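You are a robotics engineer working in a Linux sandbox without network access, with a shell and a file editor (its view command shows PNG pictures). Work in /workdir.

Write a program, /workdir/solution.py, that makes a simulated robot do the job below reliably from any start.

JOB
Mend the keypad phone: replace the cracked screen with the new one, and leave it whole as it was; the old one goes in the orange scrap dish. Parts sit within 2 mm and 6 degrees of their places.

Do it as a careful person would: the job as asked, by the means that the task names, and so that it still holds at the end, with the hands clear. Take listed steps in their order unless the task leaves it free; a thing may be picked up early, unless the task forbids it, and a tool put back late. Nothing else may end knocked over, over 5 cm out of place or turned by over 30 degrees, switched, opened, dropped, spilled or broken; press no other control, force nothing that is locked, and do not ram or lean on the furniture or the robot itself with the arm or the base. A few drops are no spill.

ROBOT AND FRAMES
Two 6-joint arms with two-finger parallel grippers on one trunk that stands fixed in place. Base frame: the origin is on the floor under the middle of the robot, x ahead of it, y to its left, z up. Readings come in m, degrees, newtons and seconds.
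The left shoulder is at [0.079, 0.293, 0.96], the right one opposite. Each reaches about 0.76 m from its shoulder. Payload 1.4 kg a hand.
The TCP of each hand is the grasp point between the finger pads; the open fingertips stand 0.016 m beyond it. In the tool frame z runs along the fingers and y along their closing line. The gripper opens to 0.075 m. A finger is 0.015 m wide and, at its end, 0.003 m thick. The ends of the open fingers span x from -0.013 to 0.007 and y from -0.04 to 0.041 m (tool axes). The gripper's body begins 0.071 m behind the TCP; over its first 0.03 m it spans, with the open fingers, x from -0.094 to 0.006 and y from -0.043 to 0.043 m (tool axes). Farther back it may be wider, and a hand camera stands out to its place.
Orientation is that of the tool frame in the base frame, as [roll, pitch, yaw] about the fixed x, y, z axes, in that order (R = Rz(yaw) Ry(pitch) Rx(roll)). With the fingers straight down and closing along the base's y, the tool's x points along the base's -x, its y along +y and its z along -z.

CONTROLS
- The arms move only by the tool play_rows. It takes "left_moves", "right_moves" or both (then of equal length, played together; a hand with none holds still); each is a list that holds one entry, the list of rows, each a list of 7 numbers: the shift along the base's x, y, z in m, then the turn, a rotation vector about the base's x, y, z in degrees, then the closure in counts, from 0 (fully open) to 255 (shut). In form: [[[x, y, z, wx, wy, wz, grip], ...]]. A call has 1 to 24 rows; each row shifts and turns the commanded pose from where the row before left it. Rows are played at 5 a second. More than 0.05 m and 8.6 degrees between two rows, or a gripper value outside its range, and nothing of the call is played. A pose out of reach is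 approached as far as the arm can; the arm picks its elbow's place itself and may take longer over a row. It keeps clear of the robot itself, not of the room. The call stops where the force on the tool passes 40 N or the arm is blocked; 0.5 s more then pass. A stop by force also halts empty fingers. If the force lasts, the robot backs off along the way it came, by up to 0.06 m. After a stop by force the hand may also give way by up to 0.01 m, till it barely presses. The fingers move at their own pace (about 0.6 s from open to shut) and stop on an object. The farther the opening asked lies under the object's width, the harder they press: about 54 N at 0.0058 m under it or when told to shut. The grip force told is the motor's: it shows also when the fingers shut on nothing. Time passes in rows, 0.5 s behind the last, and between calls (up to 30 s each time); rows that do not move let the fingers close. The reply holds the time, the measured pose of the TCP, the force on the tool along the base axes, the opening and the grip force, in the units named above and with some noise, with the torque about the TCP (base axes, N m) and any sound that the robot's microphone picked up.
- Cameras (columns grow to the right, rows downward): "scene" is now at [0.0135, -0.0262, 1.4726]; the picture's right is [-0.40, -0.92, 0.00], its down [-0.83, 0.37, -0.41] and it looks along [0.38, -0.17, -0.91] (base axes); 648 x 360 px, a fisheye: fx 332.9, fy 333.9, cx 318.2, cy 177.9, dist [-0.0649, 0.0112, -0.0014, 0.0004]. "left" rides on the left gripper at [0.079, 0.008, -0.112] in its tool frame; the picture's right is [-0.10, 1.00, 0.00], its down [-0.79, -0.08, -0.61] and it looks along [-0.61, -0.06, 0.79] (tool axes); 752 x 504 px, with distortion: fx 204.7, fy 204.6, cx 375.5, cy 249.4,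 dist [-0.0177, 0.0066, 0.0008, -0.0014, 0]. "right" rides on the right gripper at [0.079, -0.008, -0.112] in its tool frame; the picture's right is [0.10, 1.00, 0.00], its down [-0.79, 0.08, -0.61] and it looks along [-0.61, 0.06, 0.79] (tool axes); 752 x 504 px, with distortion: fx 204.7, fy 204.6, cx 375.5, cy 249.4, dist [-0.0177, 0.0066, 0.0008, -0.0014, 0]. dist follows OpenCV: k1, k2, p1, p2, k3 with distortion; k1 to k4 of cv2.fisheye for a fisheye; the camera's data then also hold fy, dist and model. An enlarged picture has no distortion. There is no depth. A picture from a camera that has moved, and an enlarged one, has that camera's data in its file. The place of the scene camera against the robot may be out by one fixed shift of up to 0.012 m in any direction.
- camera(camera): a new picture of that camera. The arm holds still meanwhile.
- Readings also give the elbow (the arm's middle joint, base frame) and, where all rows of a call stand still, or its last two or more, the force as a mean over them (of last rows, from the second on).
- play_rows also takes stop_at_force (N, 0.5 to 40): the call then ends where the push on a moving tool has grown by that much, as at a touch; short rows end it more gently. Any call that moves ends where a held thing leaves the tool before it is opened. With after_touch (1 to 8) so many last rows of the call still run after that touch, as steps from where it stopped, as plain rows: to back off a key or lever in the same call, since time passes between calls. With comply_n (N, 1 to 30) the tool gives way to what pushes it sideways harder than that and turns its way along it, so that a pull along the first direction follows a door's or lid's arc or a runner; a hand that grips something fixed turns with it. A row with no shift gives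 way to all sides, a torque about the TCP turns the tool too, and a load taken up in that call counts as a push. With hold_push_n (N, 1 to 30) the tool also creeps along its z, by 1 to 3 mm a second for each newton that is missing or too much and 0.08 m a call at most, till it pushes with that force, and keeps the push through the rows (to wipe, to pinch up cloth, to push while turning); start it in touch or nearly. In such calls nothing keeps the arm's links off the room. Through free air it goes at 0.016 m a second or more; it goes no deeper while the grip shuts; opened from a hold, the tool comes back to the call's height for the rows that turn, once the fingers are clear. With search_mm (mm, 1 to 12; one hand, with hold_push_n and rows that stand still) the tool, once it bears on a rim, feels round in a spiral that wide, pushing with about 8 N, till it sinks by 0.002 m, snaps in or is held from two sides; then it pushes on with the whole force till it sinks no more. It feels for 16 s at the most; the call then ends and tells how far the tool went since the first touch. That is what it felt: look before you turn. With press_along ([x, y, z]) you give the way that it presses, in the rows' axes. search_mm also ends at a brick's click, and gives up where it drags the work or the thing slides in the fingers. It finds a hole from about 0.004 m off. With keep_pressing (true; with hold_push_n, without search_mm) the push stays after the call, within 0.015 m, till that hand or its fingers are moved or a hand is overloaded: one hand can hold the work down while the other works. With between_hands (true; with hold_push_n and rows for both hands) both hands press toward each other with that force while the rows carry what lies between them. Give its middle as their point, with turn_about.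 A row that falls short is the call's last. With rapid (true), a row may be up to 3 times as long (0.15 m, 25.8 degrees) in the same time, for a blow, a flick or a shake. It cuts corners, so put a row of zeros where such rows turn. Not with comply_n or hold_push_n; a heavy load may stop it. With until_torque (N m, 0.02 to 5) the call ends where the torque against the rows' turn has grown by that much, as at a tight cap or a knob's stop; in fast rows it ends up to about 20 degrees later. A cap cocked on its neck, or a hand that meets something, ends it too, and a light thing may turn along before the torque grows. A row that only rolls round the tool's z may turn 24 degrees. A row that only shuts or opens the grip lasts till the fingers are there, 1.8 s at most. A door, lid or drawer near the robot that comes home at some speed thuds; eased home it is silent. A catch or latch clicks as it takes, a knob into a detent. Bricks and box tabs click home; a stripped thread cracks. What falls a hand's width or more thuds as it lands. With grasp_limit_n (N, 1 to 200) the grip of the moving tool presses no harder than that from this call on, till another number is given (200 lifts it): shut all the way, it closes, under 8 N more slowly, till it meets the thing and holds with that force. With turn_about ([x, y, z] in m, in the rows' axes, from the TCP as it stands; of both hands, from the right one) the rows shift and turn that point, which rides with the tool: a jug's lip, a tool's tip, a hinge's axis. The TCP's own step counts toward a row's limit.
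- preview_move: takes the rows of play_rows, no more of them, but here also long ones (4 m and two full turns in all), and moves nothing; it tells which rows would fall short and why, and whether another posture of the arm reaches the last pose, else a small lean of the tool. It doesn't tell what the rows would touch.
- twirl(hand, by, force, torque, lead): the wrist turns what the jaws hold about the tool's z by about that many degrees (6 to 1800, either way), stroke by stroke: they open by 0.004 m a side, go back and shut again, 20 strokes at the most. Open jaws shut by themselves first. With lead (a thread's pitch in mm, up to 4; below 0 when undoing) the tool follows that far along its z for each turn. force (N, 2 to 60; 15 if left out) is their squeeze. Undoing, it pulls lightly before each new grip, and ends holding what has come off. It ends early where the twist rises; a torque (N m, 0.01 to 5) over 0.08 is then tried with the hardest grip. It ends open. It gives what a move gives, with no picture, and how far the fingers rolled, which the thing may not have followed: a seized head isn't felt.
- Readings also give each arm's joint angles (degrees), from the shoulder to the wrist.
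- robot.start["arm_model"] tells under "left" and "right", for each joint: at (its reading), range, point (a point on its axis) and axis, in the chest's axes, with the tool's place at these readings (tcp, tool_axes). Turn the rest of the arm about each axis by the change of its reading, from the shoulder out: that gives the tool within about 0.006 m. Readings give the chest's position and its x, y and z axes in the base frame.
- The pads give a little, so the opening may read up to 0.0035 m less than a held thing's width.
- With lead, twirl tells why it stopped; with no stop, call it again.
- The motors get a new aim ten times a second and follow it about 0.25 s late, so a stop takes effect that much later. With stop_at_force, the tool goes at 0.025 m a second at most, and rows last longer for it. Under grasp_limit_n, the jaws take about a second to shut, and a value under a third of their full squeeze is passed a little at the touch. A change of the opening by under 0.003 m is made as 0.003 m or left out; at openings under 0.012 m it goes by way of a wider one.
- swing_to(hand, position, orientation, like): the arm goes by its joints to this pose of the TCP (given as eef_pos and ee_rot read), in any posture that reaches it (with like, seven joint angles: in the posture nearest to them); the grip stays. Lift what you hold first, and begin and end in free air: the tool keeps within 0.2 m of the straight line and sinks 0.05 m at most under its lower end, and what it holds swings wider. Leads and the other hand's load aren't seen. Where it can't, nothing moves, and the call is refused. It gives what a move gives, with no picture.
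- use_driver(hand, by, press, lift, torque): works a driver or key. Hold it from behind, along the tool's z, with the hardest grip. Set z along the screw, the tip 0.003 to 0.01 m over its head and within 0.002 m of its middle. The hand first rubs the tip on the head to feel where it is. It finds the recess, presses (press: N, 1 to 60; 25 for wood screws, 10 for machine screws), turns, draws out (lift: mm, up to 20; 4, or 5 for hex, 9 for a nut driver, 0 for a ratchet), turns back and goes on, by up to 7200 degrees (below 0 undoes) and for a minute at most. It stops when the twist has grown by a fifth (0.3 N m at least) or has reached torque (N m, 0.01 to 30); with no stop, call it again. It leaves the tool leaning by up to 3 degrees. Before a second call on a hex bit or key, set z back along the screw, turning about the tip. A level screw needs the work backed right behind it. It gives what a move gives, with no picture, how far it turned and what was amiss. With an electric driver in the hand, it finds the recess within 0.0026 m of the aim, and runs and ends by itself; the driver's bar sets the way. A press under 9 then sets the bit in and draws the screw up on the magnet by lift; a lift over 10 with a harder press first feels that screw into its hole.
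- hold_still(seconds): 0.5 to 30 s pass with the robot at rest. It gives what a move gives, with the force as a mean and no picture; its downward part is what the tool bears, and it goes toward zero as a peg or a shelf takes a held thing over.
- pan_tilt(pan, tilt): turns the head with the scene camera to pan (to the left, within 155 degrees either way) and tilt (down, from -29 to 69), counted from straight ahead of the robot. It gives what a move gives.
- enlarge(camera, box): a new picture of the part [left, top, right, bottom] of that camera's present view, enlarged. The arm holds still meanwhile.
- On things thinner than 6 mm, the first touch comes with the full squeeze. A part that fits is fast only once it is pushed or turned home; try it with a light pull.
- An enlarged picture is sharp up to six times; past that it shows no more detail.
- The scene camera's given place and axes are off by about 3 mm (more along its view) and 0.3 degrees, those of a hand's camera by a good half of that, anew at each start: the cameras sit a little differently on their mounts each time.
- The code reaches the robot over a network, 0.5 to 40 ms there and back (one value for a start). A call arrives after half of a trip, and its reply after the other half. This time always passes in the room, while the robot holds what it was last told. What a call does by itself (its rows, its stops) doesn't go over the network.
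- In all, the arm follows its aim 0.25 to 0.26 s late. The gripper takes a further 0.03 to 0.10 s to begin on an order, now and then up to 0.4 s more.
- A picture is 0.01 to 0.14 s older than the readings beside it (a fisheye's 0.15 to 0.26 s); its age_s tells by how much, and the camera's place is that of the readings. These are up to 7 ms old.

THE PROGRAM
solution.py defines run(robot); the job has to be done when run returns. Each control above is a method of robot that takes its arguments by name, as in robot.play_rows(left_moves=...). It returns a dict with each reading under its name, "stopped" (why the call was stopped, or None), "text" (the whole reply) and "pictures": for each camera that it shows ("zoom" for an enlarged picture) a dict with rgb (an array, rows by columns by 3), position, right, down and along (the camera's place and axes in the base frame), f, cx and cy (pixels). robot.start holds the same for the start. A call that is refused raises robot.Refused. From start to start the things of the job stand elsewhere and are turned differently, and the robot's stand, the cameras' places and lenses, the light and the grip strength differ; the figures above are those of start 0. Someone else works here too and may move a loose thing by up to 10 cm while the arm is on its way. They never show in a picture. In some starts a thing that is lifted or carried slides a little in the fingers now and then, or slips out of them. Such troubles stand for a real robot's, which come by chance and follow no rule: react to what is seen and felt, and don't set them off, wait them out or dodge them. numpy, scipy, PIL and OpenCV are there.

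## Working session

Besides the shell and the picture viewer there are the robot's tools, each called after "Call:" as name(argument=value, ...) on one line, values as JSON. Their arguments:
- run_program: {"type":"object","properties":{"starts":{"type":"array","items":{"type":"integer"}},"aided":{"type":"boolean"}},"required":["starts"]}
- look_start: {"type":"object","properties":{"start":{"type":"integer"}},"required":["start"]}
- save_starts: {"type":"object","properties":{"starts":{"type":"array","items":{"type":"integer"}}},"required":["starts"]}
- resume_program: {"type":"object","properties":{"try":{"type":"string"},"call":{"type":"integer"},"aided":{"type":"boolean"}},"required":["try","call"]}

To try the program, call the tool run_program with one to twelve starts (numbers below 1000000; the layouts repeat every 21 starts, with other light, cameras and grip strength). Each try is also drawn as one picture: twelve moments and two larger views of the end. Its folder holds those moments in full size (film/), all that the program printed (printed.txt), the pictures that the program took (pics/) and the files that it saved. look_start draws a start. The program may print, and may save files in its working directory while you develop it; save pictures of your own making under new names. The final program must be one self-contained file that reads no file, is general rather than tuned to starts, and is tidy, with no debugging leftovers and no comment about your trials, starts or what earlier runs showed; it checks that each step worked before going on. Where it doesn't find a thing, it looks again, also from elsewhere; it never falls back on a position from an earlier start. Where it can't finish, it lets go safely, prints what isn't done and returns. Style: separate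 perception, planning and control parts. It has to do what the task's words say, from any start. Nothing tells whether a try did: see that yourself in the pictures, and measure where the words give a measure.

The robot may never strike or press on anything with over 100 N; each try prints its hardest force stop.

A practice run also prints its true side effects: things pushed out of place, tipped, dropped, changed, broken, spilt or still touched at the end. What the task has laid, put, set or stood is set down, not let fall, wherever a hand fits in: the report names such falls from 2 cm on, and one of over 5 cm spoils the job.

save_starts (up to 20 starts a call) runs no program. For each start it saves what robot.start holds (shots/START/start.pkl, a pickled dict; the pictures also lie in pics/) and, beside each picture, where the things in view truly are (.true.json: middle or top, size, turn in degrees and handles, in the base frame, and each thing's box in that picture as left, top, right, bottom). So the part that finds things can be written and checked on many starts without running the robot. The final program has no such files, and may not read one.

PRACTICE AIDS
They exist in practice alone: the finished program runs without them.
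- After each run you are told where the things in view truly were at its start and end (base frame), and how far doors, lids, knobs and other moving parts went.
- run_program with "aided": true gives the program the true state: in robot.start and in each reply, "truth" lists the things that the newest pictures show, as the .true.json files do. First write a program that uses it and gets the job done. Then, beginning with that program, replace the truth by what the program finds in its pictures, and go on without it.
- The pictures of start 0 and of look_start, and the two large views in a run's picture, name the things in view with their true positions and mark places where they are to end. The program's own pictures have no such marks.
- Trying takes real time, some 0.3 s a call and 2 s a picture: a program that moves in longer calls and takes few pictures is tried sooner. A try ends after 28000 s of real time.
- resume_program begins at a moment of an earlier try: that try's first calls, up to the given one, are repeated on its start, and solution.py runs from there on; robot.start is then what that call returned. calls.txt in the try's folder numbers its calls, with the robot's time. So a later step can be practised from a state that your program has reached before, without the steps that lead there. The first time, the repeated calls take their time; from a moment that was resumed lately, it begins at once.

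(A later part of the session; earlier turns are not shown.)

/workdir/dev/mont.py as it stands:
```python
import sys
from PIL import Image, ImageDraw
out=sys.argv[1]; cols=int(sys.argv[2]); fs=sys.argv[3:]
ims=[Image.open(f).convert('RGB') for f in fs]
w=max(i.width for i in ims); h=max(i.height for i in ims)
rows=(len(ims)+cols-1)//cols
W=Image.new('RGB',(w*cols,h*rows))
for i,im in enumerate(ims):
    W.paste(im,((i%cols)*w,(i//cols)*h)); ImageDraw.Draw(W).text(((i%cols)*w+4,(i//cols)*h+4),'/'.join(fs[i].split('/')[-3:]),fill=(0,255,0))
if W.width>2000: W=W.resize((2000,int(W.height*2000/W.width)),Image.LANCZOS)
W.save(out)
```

```bash
cd /workdir; ls; ls dev runs; cat dev/vis.py
```

```text
dev
pics
runs
shots
solution.py
start0
dev:
ba.py
base.py
exp.py
kin.py
mk.sh
mont.py
ortho.py
t1.py
t2.py
t3.py
t4.py
t5.py
t6.py
vis.py

runs:
002_start1
003_start0
004_start2
005_start2
006_start2
007_start2
008_start2
009_start2
010_start2
import numpy as np, cv2, json
from scipy.spatial.transform import Rotation as Rot
from scipy.optimize import least_squares
np.set_printoptions(precision=2, suppress=True, linewidth=200)
def pose(R=np.eye(3),p=(0,0,0)):
    T=np.eye(4); T[:3,:3]=R; T[:3,3]=p; return T
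def flat(x,y,z,yaw=0): return pose(Rot.from_euler('z',yaw,degrees=True).as_matrix(),(x,y,z))
def inv(T): return pose(T[:3,:3].T,-T[:3,:3].T@T[:3,3])
def app(T,P): return np.asarray(P)@T[:3,:3].T+T[:3,3]
def twist(v): return pose(Rot.from_rotvec(v[3:],degrees=True).as_matrix(),v[:3])
def log(T): return np.r_[T[:3,3],Rot.from_matrix(T[:3,:3]).as_rotvec(degrees=True)]
def loadpic(path):
    p=json.load(open(path.replace('.png','.json')))
    p={k:(np.array(v) if isinstance(v,list) else v) for k,v in p.items()}
    p['rgb']=cv2.imread(path)[:,:,::-1].copy(); return p
class View:
    def __init__(s,pic):
        s.rgb=pic['rgb']; s.f=pic['f']; s.c=np.array([pic['cx'],pic['cy']])
        s.T=pose(Rot.from_matrix(np.stack([pic['right'],pic['down'],pic['along']],1)).as_matrix(),np.array(pic['position'])*1000)
        s.lab=cv2.GaussianBlur(cv2.cvtColor(s.rgb.astype(np.float32)/255,cv2.COLOR_RGB2Lab),(0,0),0.8)
        s.h,s.w=s.rgb.shape[:2]; s.mask=np.zeros((s.h,s.w),np.uint8)
    def px(s,P): return s.f*P[...,:2]/P[...,2:]+s.c
    def hide_fingers(s,tool,opening):
        Tc=inv(s.T)@tool
        for sg in (1,-1):
            secs=[(17.5,-7,8.5,4),(-6,-28,8.5,9),(-40,-55,8.5,25),(-70,-60,8.5,45)]
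            for a,b in zip(secs,secs[1:]):
                P=[(x,sg*(opening/2+y),z) for z,x0,x1,t in (a,b) for x in (x0,x1) for y in (-1.5,t)]
                cv2.fillConvexPoly(s.mask,cv2.convexHull(np.round(s.px(app(Tc,P))).astype(np.int32)),1)
RED=(0,1,0.3); LIGHT=(1,0,0); YELLOW=(0.3,0,1); ANY=(0,0,0)
def neg(h): return tuple(-v for v in h)
def rect(x0,x1,y0,y1,z,hint=ANY,trim=1.0,sides='nflr'):
    E={'r':((x0+trim,y0,z),(x1-trim,y0,z),(0,1,0)),'l':((x0+trim,y1,z),(x1-trim,y1,z),(0,-1,0)),
       'n':((x0,y0+trim,z),(x0,y1-trim,z),(1,0,0)),'f':((x1,y0+trim,z),(x1,y1-trim,z),(-1,0,0))}
    return [np.r_[E[k][0],E[k][1],E[k][2],hint] for k in sides]
def blocked(eye,P,boxes,shrink=0.35):
    if len(boxes)==0: return np.zeros(len(P),bool)
    B=np.array(boxes,float); lo=B[:,0::2]+shrink; hi=B[:,1::2]-shrink
    d=(eye-P); d=d/np.linalg.norm(d,axis=1)[:,None]; d[np.abs(d)<1e-9]=1e-9
    a=(lo[None]-P[:,None])/d[:,None]; b=(hi[None]-P[:,None])/d[:,None]
    t0=np.minimum(a,b).max(2); t1=np.maximum(a,b).min(2)
    return (t1>np.maximum(t0,0)).any(1)
def samples(view,T,edges,boxes,others=(),gap=9):
    """edge index, parameter t of visible samples. T: model in camera."""
    E=np.array(edges); L=np.linalg.norm(view.px(app(T,E[:,:3]))-view.px(app(T,E[:,3:6])),axis=1)
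    n=np.clip((L/gap).astype(int),1,60); idx=np.repeat(np.arange(len(E)),n); t=np.concatenate([(np.arange(k)+.5)/k for k in n])
    P=E[idx,:3]+t[:,None]*(E[idx,3:6]-E[idx,:3]); C=app(T,P); uv=view.px(C)
    ok=(uv>6).all(1)&(uv[:,0]<view.w-7)&(uv[:,1]<view.h-7)&(C[:,2]>20)
    ok[ok]=view.mask[uv[ok,1].astype(int),uv[ok,0].astype(int)]==0
    ok&=~blocked(inv(T)[:3,3],P,boxes)
    for To,bx in others: ok&=~blocked(inv(To)[:3,3],app(inv(To),C),bx,-0.5)
    return idx[ok],t[ok]
def measure(view,T,edges,idx,t,reach):
    E=np.array(edges)[idx]; P=E[:,:3]+t[:,None]*(E[:,3:6]-E[:,:3])
    uv=view.px(app(T,P)); d=(E[:,3:6]-E[:,:3]); d/=np.linalg.norm(d,axis=1)[:,None]
    tg=view.px(app(T,P+.1*d))-uv; tg/=np.linalg.norm(tg,axis=1)[:,None]
    n=np.stack([-tg[:,1],tg[:,0]],1); n*=np.sign(((view.px(app(T,P+.1*E[:,6:9]))-uv)*n).sum(1))[:,None]
    s=np.arange(-reach-2,reach+2.01,.5); prof=0
    for k in (-3,-1.5,0,1.5,3):
        G=(uv[:,None]+s[None,:,None]*n[:,None]+k*tg[:,None]).astype(np.float32)
        prof=prof+cv2.remap(view.lab,G[...,0],G[...,1],cv2.INTER_LINEAR,borderMode=cv2.BORDER_REPLICATE)/5
    g=prof[:,2:]-prof[:,:-2]; s=s[1:-1]
    h=E[:,9:12]; hn=np.linalg.norm(h,axis=1)[:,None]
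    sc=np.where(hn>0,np.maximum(0,(g*h[:,None]).sum(2)/np.maximum(hn,1e-6)),np.linalg.norm(g,axis=2))
    a,b,c=sc[:,:-2],sc[:,1:-1],sc[:,2:]
    peak=(b>=a)&(b>c)&(b>1.0)
    off=s[1:-1]+.25*(a-c)/np.minimum(a-2*b+c,-1e-6)
    return P,uv,n,np.where(peak,off,0),np.where(peak,b,0)
def pick(off,st,r,sig):
    w=st*np.exp(-.5*((off-r[:,None])/sig)**2); k=w.argmax(1); i=np.arange(len(k))
    return off[i,k],np.minimum(st[i,k]/4,1)*(w[i,k]>0)
def fit(view,T,edges,boxes,others=(),reaches=(20,12,7,4,3)):
    for reach in reaches:
        idx,t=samples(view,T,edges,boxes,others)
        P,uv,n,off,st=measure(view,T,edges,idx,t,reach)
        for it in range(6):
            r=((view.px(app(T,P))-uv)*n).sum(1)
            o,w=pick(off,st,r,reach/1.5); e=o-r
            w=w/(1+(e/(reach/5))**2)
            J=np.stack([((view.px(app(T@twist(np.eye(6)[k]*.01),P))-uv)*n).sum(1)-r for k in range(6)],1)/.01
            T=T@twist(np.linalg.solve(J.T@(J*w[:,None])+np.eye(6)*.5,J.T@(w*e)))
    return T,np.mean((np.abs(e)<1.2)&(w>0)),len(e)
def search(view,T,edges,boxes,others=(),span=60,turns=(-6,-3,0,3,6),scales=(.95,1,1.05)):
    k=3
    small=cv2.GaussianBlur(cv2.resize(view.lab,None,fx=1/k,fy=1/k,interpolation=cv2.INTER_AREA),(0,0),1.0)
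    gx=cv2.Sobel(small,-1,1,0,scale=1/8); gy=cv2.Sobel(small,-1,0,1,scale=1/8)
    m=cv2.resize(view.mask,small.shape[1::-1],interpolation=cv2.INTER_NEAREST)>0; gx[m]=0; gy[m]=0
    R=span//k; pad=R+60
    gx,gy=[np.pad(g,((pad,pad),(pad,pad),(0,0))) for g in (gx,gy)]
    idx,t=samples(view,T,edges,boxes,others,gap=16)
    P,uv,n,_,_=measure(view,T,edges,idx,t,1); H=np.array(edges)[idx,9:12]
    mid=app(T,P.mean(0)); best=(-1,)
    maps=[]
    for ni,h in zip(n,H): maps.append((ni,h))
    res=[]
    for a in turns:
        for sc in scales:
            T2=pose(p=mid*sc)@pose(Rot.from_rotvec(mid/np.linalg.norm(mid)*a,degrees=True).as_matrix())@pose(p=-mid)@T
            q=np.round((view.px(app(T2,P))+.5)/k-.5).astype(int)+pad; tot=0
            for (u,v),ni,h in zip(q,n,H):
                sl=(slice(v-R,v+R+1),slice(u-R,u+R+1)); g=gx[sl]*ni[0]+gy[sl]*ni[1]
                val=np.maximum(g@h/np.linalg.norm(h),0) if h.any() else np.linalg.norm(g,axis=2)
                tot=tot+val/(val+2)
            j=np.unravel_index(tot.argmax(),tot.shape)
            if tot[j]>best[0]: best=(tot[j],T2,(np.array(j[::-1])-R)*k)
    _,T2,d=best
    a=mid/np.linalg.norm(mid); b=np.r_[(view.px(mid)+d-view.c)/view.f,1]; b/=np.linalg.norm(b)
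    return pose(Rot.from_rotvec(np.cross(a,b)).as_matrix())@T2
def draw(view,items,scale=2):
    im=cv2.resize(view.rgb,None,fx=scale,fy=scale,interpolation=cv2.INTER_CUBIC)
    cs,_=cv2.findContours(cv2.resize(view.mask,None,fx=scale,fy=scale),cv2.RETR_LIST,cv2.CHAIN_APPROX_SIMPLE); cv2.drawContours(im,cs,-1,(255,255,0),1)
    for T,edges,boxes,others in items:
        idx,t=samples(view,T,edges,boxes,others,gap=5); E=np.array(edges)[idx]
        for u,v in (view.px(app(T,E[:,:3]+t[:,None]*(E[:,3:6]-E[:,:3])))+.5)*scale-.5:
            cv2.circle(im,(int(u*16),int(v*16)),16,(0,255,255),-1,cv2.LINE_AA,4)
    return im
def tool_of(view,hand='left'):
    sg=1 if hand=='left' else -1
    Rm=Rot.from_matrix(np.array([[-.1*sg,.995,0],[-.79,-.079*sg,-.608],[-.605,-.061*sg,.794]]).T).as_matrix()
    return view.T@inv(pose(Rm,(79,8*sg,-112)))
```

```bash
cd /workdir; cat dev/kin.py; echo ------; cat dev/exp.py; echo ------; cat dev/mk.sh; echo -----; cat dev/ba.py; echo ----; cat dev/t3.py
```

```text
import numpy as np, pickle, json
from scipy.spatial.transform import Rotation as Rot
from scipy.optimize import least_squares
class Kin:
    def __init__(s,start,h):
        m=start['arm_model'][h]; s.idx=[i for i in range(7) if np.linalg.norm(m['axis'][i])>0.5]
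        C=np.array(start['chest axes']).T; c=np.array(start['chest position'])
        s.at=np.array(m['at'])[s.idx]; s.rng=np.array(m['range'])[s.idx]
        s.pt=np.array(m['point'])[s.idx]@C.T+c; ax=np.array(m['axis'])[s.idx]@C.T; s.ax=ax/np.linalg.norm(ax,axis=1)[:,None]
        s.tcp=C@np.array(m['tcp'])+c; s.R=Rot.from_matrix(C@np.array(m['tool_axes']).T).as_matrix()
    def fk(s,q):
        R=np.eye(3); t=np.zeros(3); J=[]; 
        for a,p,d in zip(s.ax,s.pt,np.radians(np.array(q)-s.at)):
            J.append((R@a,R@p+t))
            Q=Rot.from_rotvec(a*d).as_matrix()
            t=t+R@(p-Q@p); R=R@Q
        p=R@s.tcp+t
        return p,R@s.R,np.array([np.r_[np.cross(a,p-o),a] for a,o in J]).T
    def ik(s,p,R,q0=None):
        q=np.array(s.at if q0 is None else q0,float)
        for i in range(60):
            pp,RR,J=s.fk(q)
            e=np.r_[p-pp,Rot.from_matrix(R@RR.T).as_rotvec()]
            W=np.array([1,1,1,.2,.2,.2])
            if np.linalg.norm(e*W)<1e-5: break
            Jw=J*W[:,None]
            dq=np.linalg.solve(Jw.T@Jw+1e-4*np.eye(6),Jw.T@(e*W))
            q=np.clip(q+np.clip(np.degrees(dq),-15,15),s.rng[:,0],s.rng[:,1])
        return q,np.linalg.norm(e*W)
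------
MOUNT=pose(Rot.from_matrix(np.array([[-.098,.995,0],[-.7866,-.078,-.6127],[-.6097,-.06,.7903]]).T).as_matrix(),(79,7.7,-112.4))
class E:
    def __init__(s,robot,corner=(3.7,1.0,16.2)):
        s.r=robot; s.last=robot.start; s.grip=0; s.log=[]; s.corner=pose(p=corner)
        s.dR=np.eye(3); s.dp=np.zeros(3); s.k=0
    def call(s,name,**k):
        r=getattr(s.r,name)(**k)
        if 'left_eef_pos' in r: s.last=r
        s.log.append((name,k,r)); return r
    def read(s): return pose(Rot.from_euler('xyz',s.last['left_ee_rot'],degrees=True).as_matrix(),np.array(s.last['left_eef_pos'])*1000)
    def hand(s):
        T=s.read()@s.corner; return pose(s.dR@T[:3,:3],T[:3,3]+s.dp)
    def rel(s,d,w=(0,0,0),step=25,hold=0,**k):
        d=np.array(d,float); w=np.array(w,float)
        n=max(1,int(np.ceil(max(np.linalg.norm(d)/step,np.linalg.norm(w)/7))))
        rows=[list(map(float,list(d/n/1000)+list(w/n)+[s.grip]))]*n+[[0]*6+[s.grip]]*hold
        while rows:
            r=s.call('play_rows',left_moves=[rows[:24]],**k); rows=rows[24:]
            for key in r:
                if 'reach' in key or 'sound' in key or 'heard' in key: print('   !!',key,r[key])
            if r['stopped']: print('STOP',r['stopped']); break
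        return r
    def step_to(s,H,**k):
        Tt=pose(s.dR.T@H[:3,:3],H[:3,3]-s.dp)@inv(s.corner); T=s.read()
        return s.rel(Tt[:3,3]-T[:3,3],Rot.from_matrix(Tt[:3,:3]@T[:3,:3].T).as_rotvec(degrees=True),**k)
    def err(s,H):
        T=s.hand(); return np.r_[H[:3,3]-T[:3,3],Rot.from_matrix(H[:3,:3]@T[:3,:3].T).as_rotvec(degrees=True)]
    def go(s,H,tol=0.7,n=5,**k):
        for i in range(n):
            e=s.err(H)
            if np.abs(e[:3]).max()<tol and np.abs(e[3:]).max()<1.0: break
            if i==0: s.step_to(H,**k)
            else: s.rel(e[:3]*.8,np.where(np.abs(e[3:])>.7,e[3:]*.6,0))
    def jaws(s,w,**k):
        s.grip=float(np.clip((75-w)/75*255,0,255)); return s.rel([0,0,0],**k)
    def zoom(s,Q,hw):
        cam=s.hand()@inv(s.corner)@MOUNT; c=app(inv(cam),Q); u,v=204.7*c[:2]/c[2]+[375.5,249.4]
        hh=hw*504/752
        u=np.clip(u,hw,751-hw); v=np.clip(v,hh,503-hh)
        r=s.call('enlarge',camera='left',box=[int(u-hw),int(v-hh),int(u+hw),int(v+hh)])
        V=View(r['pictures']['zoom']); V.hide_fingers(V.T@inv(MOUNT)@s.corner@pose(p=(-5.5,0,-15.5)),s.last['left_opening']*1000)
        V.cam=cam; return V
    def locate(s,W,model,Q,hw=100,span=0):
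        V=s.zoom(app(W,Q),hw); e,b=model; T=inv(V.cam)@W
        if span: T=search(V,T,e,b,span=span)
        T,q,n=fit(V,T,e,b,reaches=(20,12,7,4,3) if span else (10,7,4,3))
        H=W@inv(T)@inv(MOUNT)@s.corner; Hr=s.read()@s.corner
        s.dR=H[:3,:3]@Hr[:3,:3].T; s.dp=H[:3,3]-Hr[:3,3]
        print('  locate q %.2f n %d'%(q,n),'hand',app(inv(W),H[:3,3]),'dp',s.dp,'dR',log(pose(s.dR))[3:])
        s.k+=1; cv2.imwrite('fit%02d.png'%s.k,draw(V,[(T,e,b,())],1)[:,:,::-1]); s.log.append(('fit',dict(T=T,H=H),{}))
        return V
    def show(s,tag='',names=()):
        l=s.last
        print(tag,l['time_s'],'hand',s.hand()[:3,3],'F',l['left_force'],l.get('left_mean force'),'open',l['left_opening'],l['left_gripper_force'],l['stopped'])
        for t in l.get('truth') or []:
            if t['name'] in names: print('     ',t['name'],t['centre'],t['yaw'],t['tilt'],t['foot_top_z'])
    def dump(s): pickle.dump(s.log,open('log.pkl','wb'))
def hpose(W,x,y,z,tilt=0,yaw=0):
    return W@pose((Rot.from_euler('z',yaw,degrees=True)*Rot.from_euler('y',-tilt,degrees=True)).as_matrix()@np.diag([-1.,1,-1]),(x,y,z))
def m_whole():
    e=rect(-56,56,-24,24,38.5,ANY,4)+rect(-55.5,55.5,-23.3,23.3,22.4,RED,4)+rect(6.5,47.5,-15.5,15.5,38.5,neg(RED))+rect(-48.5,-4.7,-16.9,16.9,38.5,neg(RED))+rect(-75,75.5,-39.8,39.8,7.9,ANY,2)
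    return e,[(-56,56,-24,24,30.3,38.5),(-55.5,55.5,-23.3,23.3,22.4,30.3),(-75,75,-40,40,0,8),(-68,68,-14,14,22,28),(-71,71,-16,16,0,22)]
PARTS=('front cover','keypad','screen frame','cracked screen','new screen')
def orbit(x,Q,views):
    for yaw,tilt,dist,hw in views:
        H=hpose(flat(*Q),0,0,0,tilt,yaw); cam=H@inv(x.corner)@MOUNT
        H[:3,3]+=Q-(cam[:3,3]+dist*cam[:3,2])
        H[2,3]=max(H[2,3],Q[2]+25)
        x.step_to(H,hold=1); V=x.zoom(Q,hw); x.log.append(('view',dict(cam=V.cam,opening=x.last['left_opening']),{}))
def scene_zoom(x,Q,hw=35):
    r=x.call('camera',camera='scene')
    p=r['pictures']['scene']; c=app(inv(View(p).T),Q); th=np.arctan(np.hypot(*c[:2])/c[2]); u,v=c[:2]/np.hypot(*c[:2])*th*(1-.065*th*th)*333+[318,178]
    return x.call('enlarge',camera='scene',box=[int(u-hw),int(v-hw),int(u+hw),int(v+hw)])
def brief(x,names=PARTS):
    r=x.call('camera',camera='scene'); x.show('truth',names)
------
mk(){ (cat dev/vis.py; echo "import pickle"; cat dev/kin.py; cat dev/exp.py; cat) > solution.py; }
-----
import sys; sys.path.insert(0,'/workdir/dev')
from vis import *
def ba(data,model,p,free,reaches=(14,10,7,5,4,3,3),prior=0.3,verbose=True):
    """data: list of [view,T,key]; model(p,key)->edges,boxes"""
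    p=dict(p); m=len(free); N=len(data)
    for reach in reaches:
        M=[]
        for v,T,key in data:
            e,b=model(p,key); idx,t=samples(v,T,e,b); M.append((idx,t)+measure(v,T,e,idx,t,reach)[1:])
        for it in range(5):
            H=np.zeros((m+6*N,)*2); g=np.zeros(m+6*N); qs=[]
            cache={}
            for i,((v,T,key),(idx,t,uv,n,off,st)) in enumerate(zip(data,M)):
                if key not in cache: cache[key]=[np.array(model(p,key)[0])]+[np.array(model({**p,k:p[k]+.01},key)[0]) for k in free]
                Es=cache[key]
                def res(E,T):
                    E=E[idx]; return ((v.px(app(T,E[:,:3]+t[:,None]*(E[:,3:6]-E[:,:3])))-uv)*n).sum(1)
                r=res(Es[0],T); o,w=pick(off,st,r,reach/1.5); e=o-r; w=w/(1+(e/(reach/4))**2)
                J=np.stack([res(E,T)-r for E in Es[1:]]+[res(Es[0],T@twist(np.eye(6)[k]*.01))-r for k in range(6)],1)/.01
                ii=np.r_[np.arange(m),m+6*i+np.arange(6)]
                H[np.ix_(ii,ii)]+=J.T@(J*w[:,None]); g[ii]+=J.T@(w*e); qs.append(np.mean((np.abs(e)<1.2)&(w>0)))
            d=np.linalg.solve(H+np.eye(len(g))*prior,g)
            for k,x in zip(free,d): p[k]+=x
            for i in range(N): data[i][1]=data[i][1]@twist(d[m+6*i:m+6*i+6])
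    sd=np.sqrt(np.diag(np.linalg.inv(H+np.eye(len(g))*1e-3)))*.6
    if verbose: print(np.array(qs)); print(', '.join(f'{k}={p[k]:.2f}({s:.2f})' for k,s in zip(free,sd)))
    return p
----
from ba import *
from t2 import phone,p0
import pickle
from PIL import Image
data=[[v,T,0] for v,T in pickle.load(open('/tmp/phone_views.pkl','rb'))]
p={**p0,'sb':21,'p0':-78,'p1':78,'k0':-49.5}
free=[k for k in p if k not in('cl','ct')]
p=ba(data,lambda p,k:phone(p),p,free,reaches=(20,20,14,10,7,5,4,3,3))
for i,(v,T,_) in enumerate(data):
    e,b=phone(p); Image.fromarray(draw(v,[(T,e,b,())],1)).save(f'/tmp/f{i}.png')
    h='left' if i<7 else 'right'
    true_tool=flat(415,0,750)@inv(T)@inv(v.T)@tool_of(v,h); rd=tool_of(v,h)
    print(h,'dp',true_tool[:3,3]-rd[:3,3],'rot(base)',log(true_tool@inv(rd))[3:],'rot(tool)',log(inv(rd)@true_tool)[3:])
pickle.dump((data,p),open('/tmp/phone_ba.pkl','wb'))
```

```bash
cd /workdir; ls runs/007_start2 runs/007_start2/pics runs/007_start2/film; cat runs/007_start2/calls.txt | tail -40; cat runs/007_start2/printed.txt | tail -40; cat shots/2/pics/*scene.true.json | head -c 5000
```

```text
runs/007_start2:
calls.txt
film
film.png
log.pkl
pics
printed.txt
solution.py

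runs/007_start2/film:
00_0s.png
01_6s.png
02_11s.png
03_16s.png
04_22s.png
05_27s.png
06_36s.png
07_41s.png
08_47s.png
09_55s.png
10_57s.png
11_57s.png

runs/007_start2/pics:
051_zoom.json
051_zoom.png
057_scene.json
057_scene.png
062_zoom.json
062_zoom.png
065_zoom.json
065_zoom.png
067_zoom.json
067_zoom.png
069_zoom.json
069_zoom.png
072_zoom.json
072_zoom.png
074_zoom.json
074_zoom.png
077_zoom.json
077_zoom.png
079_zoom.json
079_zoom.png
080_scene.json
080_scene.png
31 23.1 s camera
32 23.9 s play_rows
33 24.7 s play_rows
34 25.4 s play_rows
35 25.4 s camera
36 26.2 s play_rows
37 26.9 s play_rows
38 27.6 s play_rows
39 27.7 s camera
40 27.7 s enlarge
41 28.6 s play_rows
42 28.7 s enlarge
43 30.2 s play_rows
44 30.2 s camera
45 30.3 s enlarge
46 32.6 s play_rows
47 33.9 s play_rows
48 34.6 s play_rows
49 35.9 s play_rows
50 35.9 s camera
51 36.9 s play_rows
52 37.6 s play_rows
53 38.5 s play_rows
54 40.1 s play_rows
55 40.1 s enlarge
56 41.4 s play_rows
57 41.4 s enlarge
58 43.5 s play_rows
59 43.6 s enlarge
60 45.7 s play_rows
61 45.7 s enlarge
62 47.5 s play_rows
63 47.5 s enlarge
64 49.7 s play_rows
65 49.7 s enlarge
66 55.0 s play_rows
67 55.0 s enlarge
68 56.6 s play_rows
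69 56.6 s enlarge
70 56.7 s camera
   !! left hand out of reach, approached as far as the arm can row 9 (row 9: the arm can't take that pose from this posture; short by 0.021 m and 0.0 degrees)
   !! left hand out of reach, approached as far as the arm can row 3 (row 3: the arm can't take that pose from this posture; short by 0.01 m and 0.0 degrees)
   !! left hand out of reach, approached as far as the arm can row 1 (row 1: the arm can't take that pose from this posture; short by 0.007 m and 0.0 degrees)
STOP stopped in row 4 (left hand): the force on the tool changed by as much as was asked; the commanded pose now lies on the row's line, as far along as the tool got
down 35.9 hand [413.76 -91.84 776.77] F [0.0, 1.3, -0.4] None open 0.0471 20.8 stopped in row 4 (left hand): the force on the tool changed by as much as was asked; the commanded pose now lies on the row's line, as far along as the tool got
right_ee_rot: [-179.9, 0.0, -179.9]
right_force: [-0.7, 0.2, -0.4]
right_torque: [-0.01, -0.02, -0.01]
right_opening: 0.075
right_gripper_force: 0.0
right_joint angles: [5.1, -6.3, 0.0, 99.1, 87.1, 90.1, 5.0]
right_elbow: [0.051, -0.3009, 1.222]
left joints allow a turn about the tool's z of: [0.0, -70.0]
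chest position: [0.0002, -0.0, 0.9601]
chest axes: [[1.0, 0.0, 0.0], [0.0, 1.0, 0.0], [0.0, 0.0, 1.0]]
head pan, tilt: [-10.3, 59.6]
stopped in row 4 (left hand): the force on the tool changed by as much as was asked; the commanded pose now lies on the row's line, as far along as the tool got
truth 35.9 hand [413.76 -91.84 776.77] F [0.0, 1.3, -0.4] None open 0.0471 20.8 stopped in row 4 (left hand): the force on the tool changed by as much as was asked; the commanded pose now lies on the row's line, as far along as the tool got
      front cover [0.404, -0.074, 0.757] -90.0 2 [0.751, 0.763]
   !! left hand out of reach, approached as far as the arm can row 1 (row 1: the arm can't take that pose from this posture; short by 0.011 m and 0.0 degrees)
truth 56.6 hand [415.69  -2.19 824.89] F [-8.3, 6.5, -0.1] None open 0.075 0.1 None
      new screen [0.446, 0.132, 0.766] -86.0 0 [0.764, 0.768]
      keypad [0.388, 0.0, 0.786] -90.0 0 [0.783, 0.79]
      screen frame [0.415, 0.0, 0.783] -90.0 0 [0.78, 0.787]
      front cover [0.402, -0.073, 0.754] -90.0 0 [0.75, 0.758]
      cracked screen [0.442, 0.0, 0.783] -90.0 0 [0.781, 0.785]
{"time_s": 0.0, "things": [{"name": "new screen", "centre": [0.446, 0.132, 0.766], "size": [0.034, 0.044, 0.004], "yaw": -86.0, "tilt": 0, "foot_top_z": [0.764, 0.768], "box": [223, 178, 238, 195]}, {"name": "keypad", "centre": [0.388, 0.0, 0.786], "size": [0.039, 0.049, 0.007], "yaw": -90.0, "tilt": 0, "foot_top_z": [0.783, 0.79], "box": [277, 185, 293, 203]}, {"name": "front cover", "centre": [0.415, 0.0, 0.784], "size": [0.048, 0.112, 0.008], "yaw": -90.0, "tilt": 0, "foot_top_z": [0.78, 0.789], "box": [271, 163, 296, 208]}, {"name": "cracked screen", "centre": [0.442, 0.0, 0.783], "size": [0.034, 0.044, 0.004], "yaw": -90.0, "tilt": 0, "foot_top_z":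 [0.781, 0.785], "box": [275, 167, 289, 182]}, {"name": "orange scrap dish", "top": [0.334, -0.184, 0.754], "size": [0.066, 0.08], "yaw": -124.0}, {"name": "screen rest", "centre": [0.386, 0.162, 0.757], "size": [0.13, 0.19, 0.014], "yaw": -86.0, "tilt": 0, "foot_top_z": [0.75, 0.764], "box": [195, 173, 254, 256]}, {"name": "scrap dish", "centre": [0.334, -0.184, 0.76], "size": [0.075, 0.09, 0.02], "yaw": -124.0, "tilt": 0, "foot_top_z": [0.75, 0.77], "box": [345, 185, 381, 229]}, {"name": "kitchen scale tare button", "centre": [0.534, 0.065, 0.769], "handles": [[0.534, 0.065, 0.771]], "moves": "slides", "axis": [0.0, 0.0, -1.0], "now": -0.0, "shut_open": [0.0, 0.002]}, {"name": "kitchen scale", "centre": [0.62, 0.12, 0.759], "size": [0.17, 0.22, 0.018], "yaw": -90.0, "tilt": 0, "foot_top_z": [0.75, 0.768], "box": [204, 100, 266, 168]}]}
```

```bash
cd /workdir; python dev/mont.py /tmp/m.png 2 runs/007_start2/pics/062_zoom.png runs/007_start2/pics/065_zoom.png runs/007_start2/pics/067_zoom.png runs/007_start2/pics/069_zoom.png runs/007_start2/pics/072_zoom.png runs/007_start2/pics/074_zoom.png; tail -50 runs/007_start2/solution.py | tail -32; tail -25 runs/006_start2/solution.py
```

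```text
    return W@pose((Rot.from_euler('z',yaw,degrees=True)*Rot.from_euler('y',-tilt,degrees=True)).as_matrix()@np.diag([-1.,1,-1]),(x,y,z))
def m_whole():
    e=rect(-56,56,-24,24,38.5,ANY,4)+rect(-55.5,55.5,-23.3,23.3,22.4,RED,4)+rect(6.5,47.5,-15.5,15.5,38.5,neg(RED))+rect(-48.5,-4.7,-16.9,16.9,38.5,neg(RED))+rect(-75,75.5,-39.8,39.8,7.9,ANY,2)
    return e,[(-56,56,-24,24,30.3,38.5),(-55.5,55.5,-23.3,23.3,22.4,30.3),(-75,75,-40,40,0,8),(-68,68,-14,14,22,28),(-71,71,-16,16,0,22)]
PARTS=('front cover','keypad','screen frame','cracked screen','new screen')
def orbit(x,Q,views):
    for yaw,tilt,dist,hw in views:
        H=hpose(flat(*Q),0,0,0,tilt,yaw); cam=H@inv(x.corner)@MOUNT
        H[:3,3]+=Q-(cam[:3,3]+dist*cam[:3,2])
        H[2,3]=max(H[2,3],Q[2]+25)
        x.step_to(H,hold=1); V=x.zoom(Q,hw); x.log.append(('view',dict(cam=V.cam,opening=x.last['left_opening']),{}))
def scene_zoom(x,Q,hw=35):
    r=x.call('camera',camera='scene')
    p=r['pictures']['scene']; c=app(inv(View(p).T),Q); th=np.arctan(np.hypot(*c[:2])/c[2]); u,v=c[:2]/np.hypot(*c[:2])*th*(1-.065*th*th)*333+[318,178]
    return x.call('enlarge',camera='scene',box=[int(u-hw),int(v-hw),int(u+hw),int(v+hw)])
def brief(x,names=PARTS):
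    r=x.call('camera',camera='scene'); x.show('truth',names)
def run(robot):
    x=E(robot); W=flat(415,0,750); x.grip=255
    x.dp=np.array([0.2,12.8,-3.6]); x.dR=twist([0,0,0,1.2,3.7,4.0])[:3,:3]
    x.go(hpose(W,-3,-90,80,6),n=1)
    x.go(hpose(W,-3,-90,20,6),n=2)
    for i in range(3):
        r=x.rel([0,0,-12],step=2,stop_at_force=4); x.show('down'); print(r['text'][-600:])
        if r['stopped']: break
    brief(x,('front cover',))
    x.jaws(60); x.rel([0,0,60]); x.jaws(75)
    orbit(x,np.array([415,0,783.]),[(0,0,195,90),(0,15,200,80),(-45,10,200,80),(-90,0,210,85),(-90,30,230,75),(-130,10,210,80),(30,5,200,80)])
    x.step_to(hpose(W,0,0,70,5))
    x.zoom(np.array([390,0,783.]),63)
    brief(x)
    x.dump()
    return W@pose((Rot.from_euler('z',yaw,degrees=True)*Rot.from_euler('y',-tilt,degrees=True)).as_matrix()@np.diag([-1.,1,-1]),(x,y,z))
def m_whole():
    e=rect(-56,56,-24,24,38.5,ANY,4)+rect(-55.5,55.5,-23.3,23.3,22.4,RED,4)+rect(6.5,47.5,-15.5,15.5,38.5,neg(RED))+rect(-48.5,-4.7,-16.9,16.9,38.5,neg(RED))+rect(-75,75.5,-39.8,39.8,7.9,ANY,2)
    return e,[(-56,56,-24,24,30.3,38.5),(-55.5,55.5,-23.3,23.3,22.4,30.3),(-75,75,-40,40,0,8),(-68,68,-14,14,22,28),(-71,71,-16,16,0,22)]
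PARTS=('front cover','keypad','screen frame','cracked screen','new screen')
def run(robot):
    x=E(robot); W=flat(415,0,750)
    robot.play_rows(right_moves=[[[0,-0.03,0,0,0,0,0]]*6])
    x.go(hpose(W,0,0,90,6),n=1)
    x.locate(W,m_whole(),(0,0,35),110,90)
    x.jaws(60)
    x.go(hpose(W,-3,0,45,6)); x.locate(W,m_whole(),(0,0,35),110)
    x.go(hpose(W,-3,0,32.0,6),tol=.5,step=5); x.locate(W,m_whole(),(0,0,35),110)
    x.go(hpose(W,-3,0,32.0,6),tol=.5,step=5); x.locate(W,m_whole(),(0,0,35),110)
    r=x.jaws(0,grasp_limit_n=25); x.show('grip',PARTS); x.locate(W,m_whole(),(0,0,35),110)
    for i in range(12):
        r=x.rel([0,0,2]); x.call('camera',camera='left') if i%3==2 else None; x.show('up',PARTS)
        print([l for l in r['text'].split('\n') if not l.startswith(('left_','right_','chest','head','time','left joints'))])
    x.zoom(app(W,(0,0,45)),110)
    x.rel([0,0,30]); x.zoom(app(W,(0,0,45)),110); x.show('up',PARTS)
    x.go(hpose(W,-3,110,80,6),n=1)
    r=x.call('camera',camera='scene'); x.show('',PARTS)
    p=r['pictures']['scene']; c=app(inv(View(p).T),(415,0,780)); th=np.arctan(np.hypot(*c[:2])/c[2]); u,v=c[:2]/np.hypot(*c[:2])*th*(1-.065*th*th)*333+[318,178]
    x.call('enlarge',camera='scene',box=[int(u-35),int(v-35),int(u+35),int(v+35)])
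    x.dump()
```

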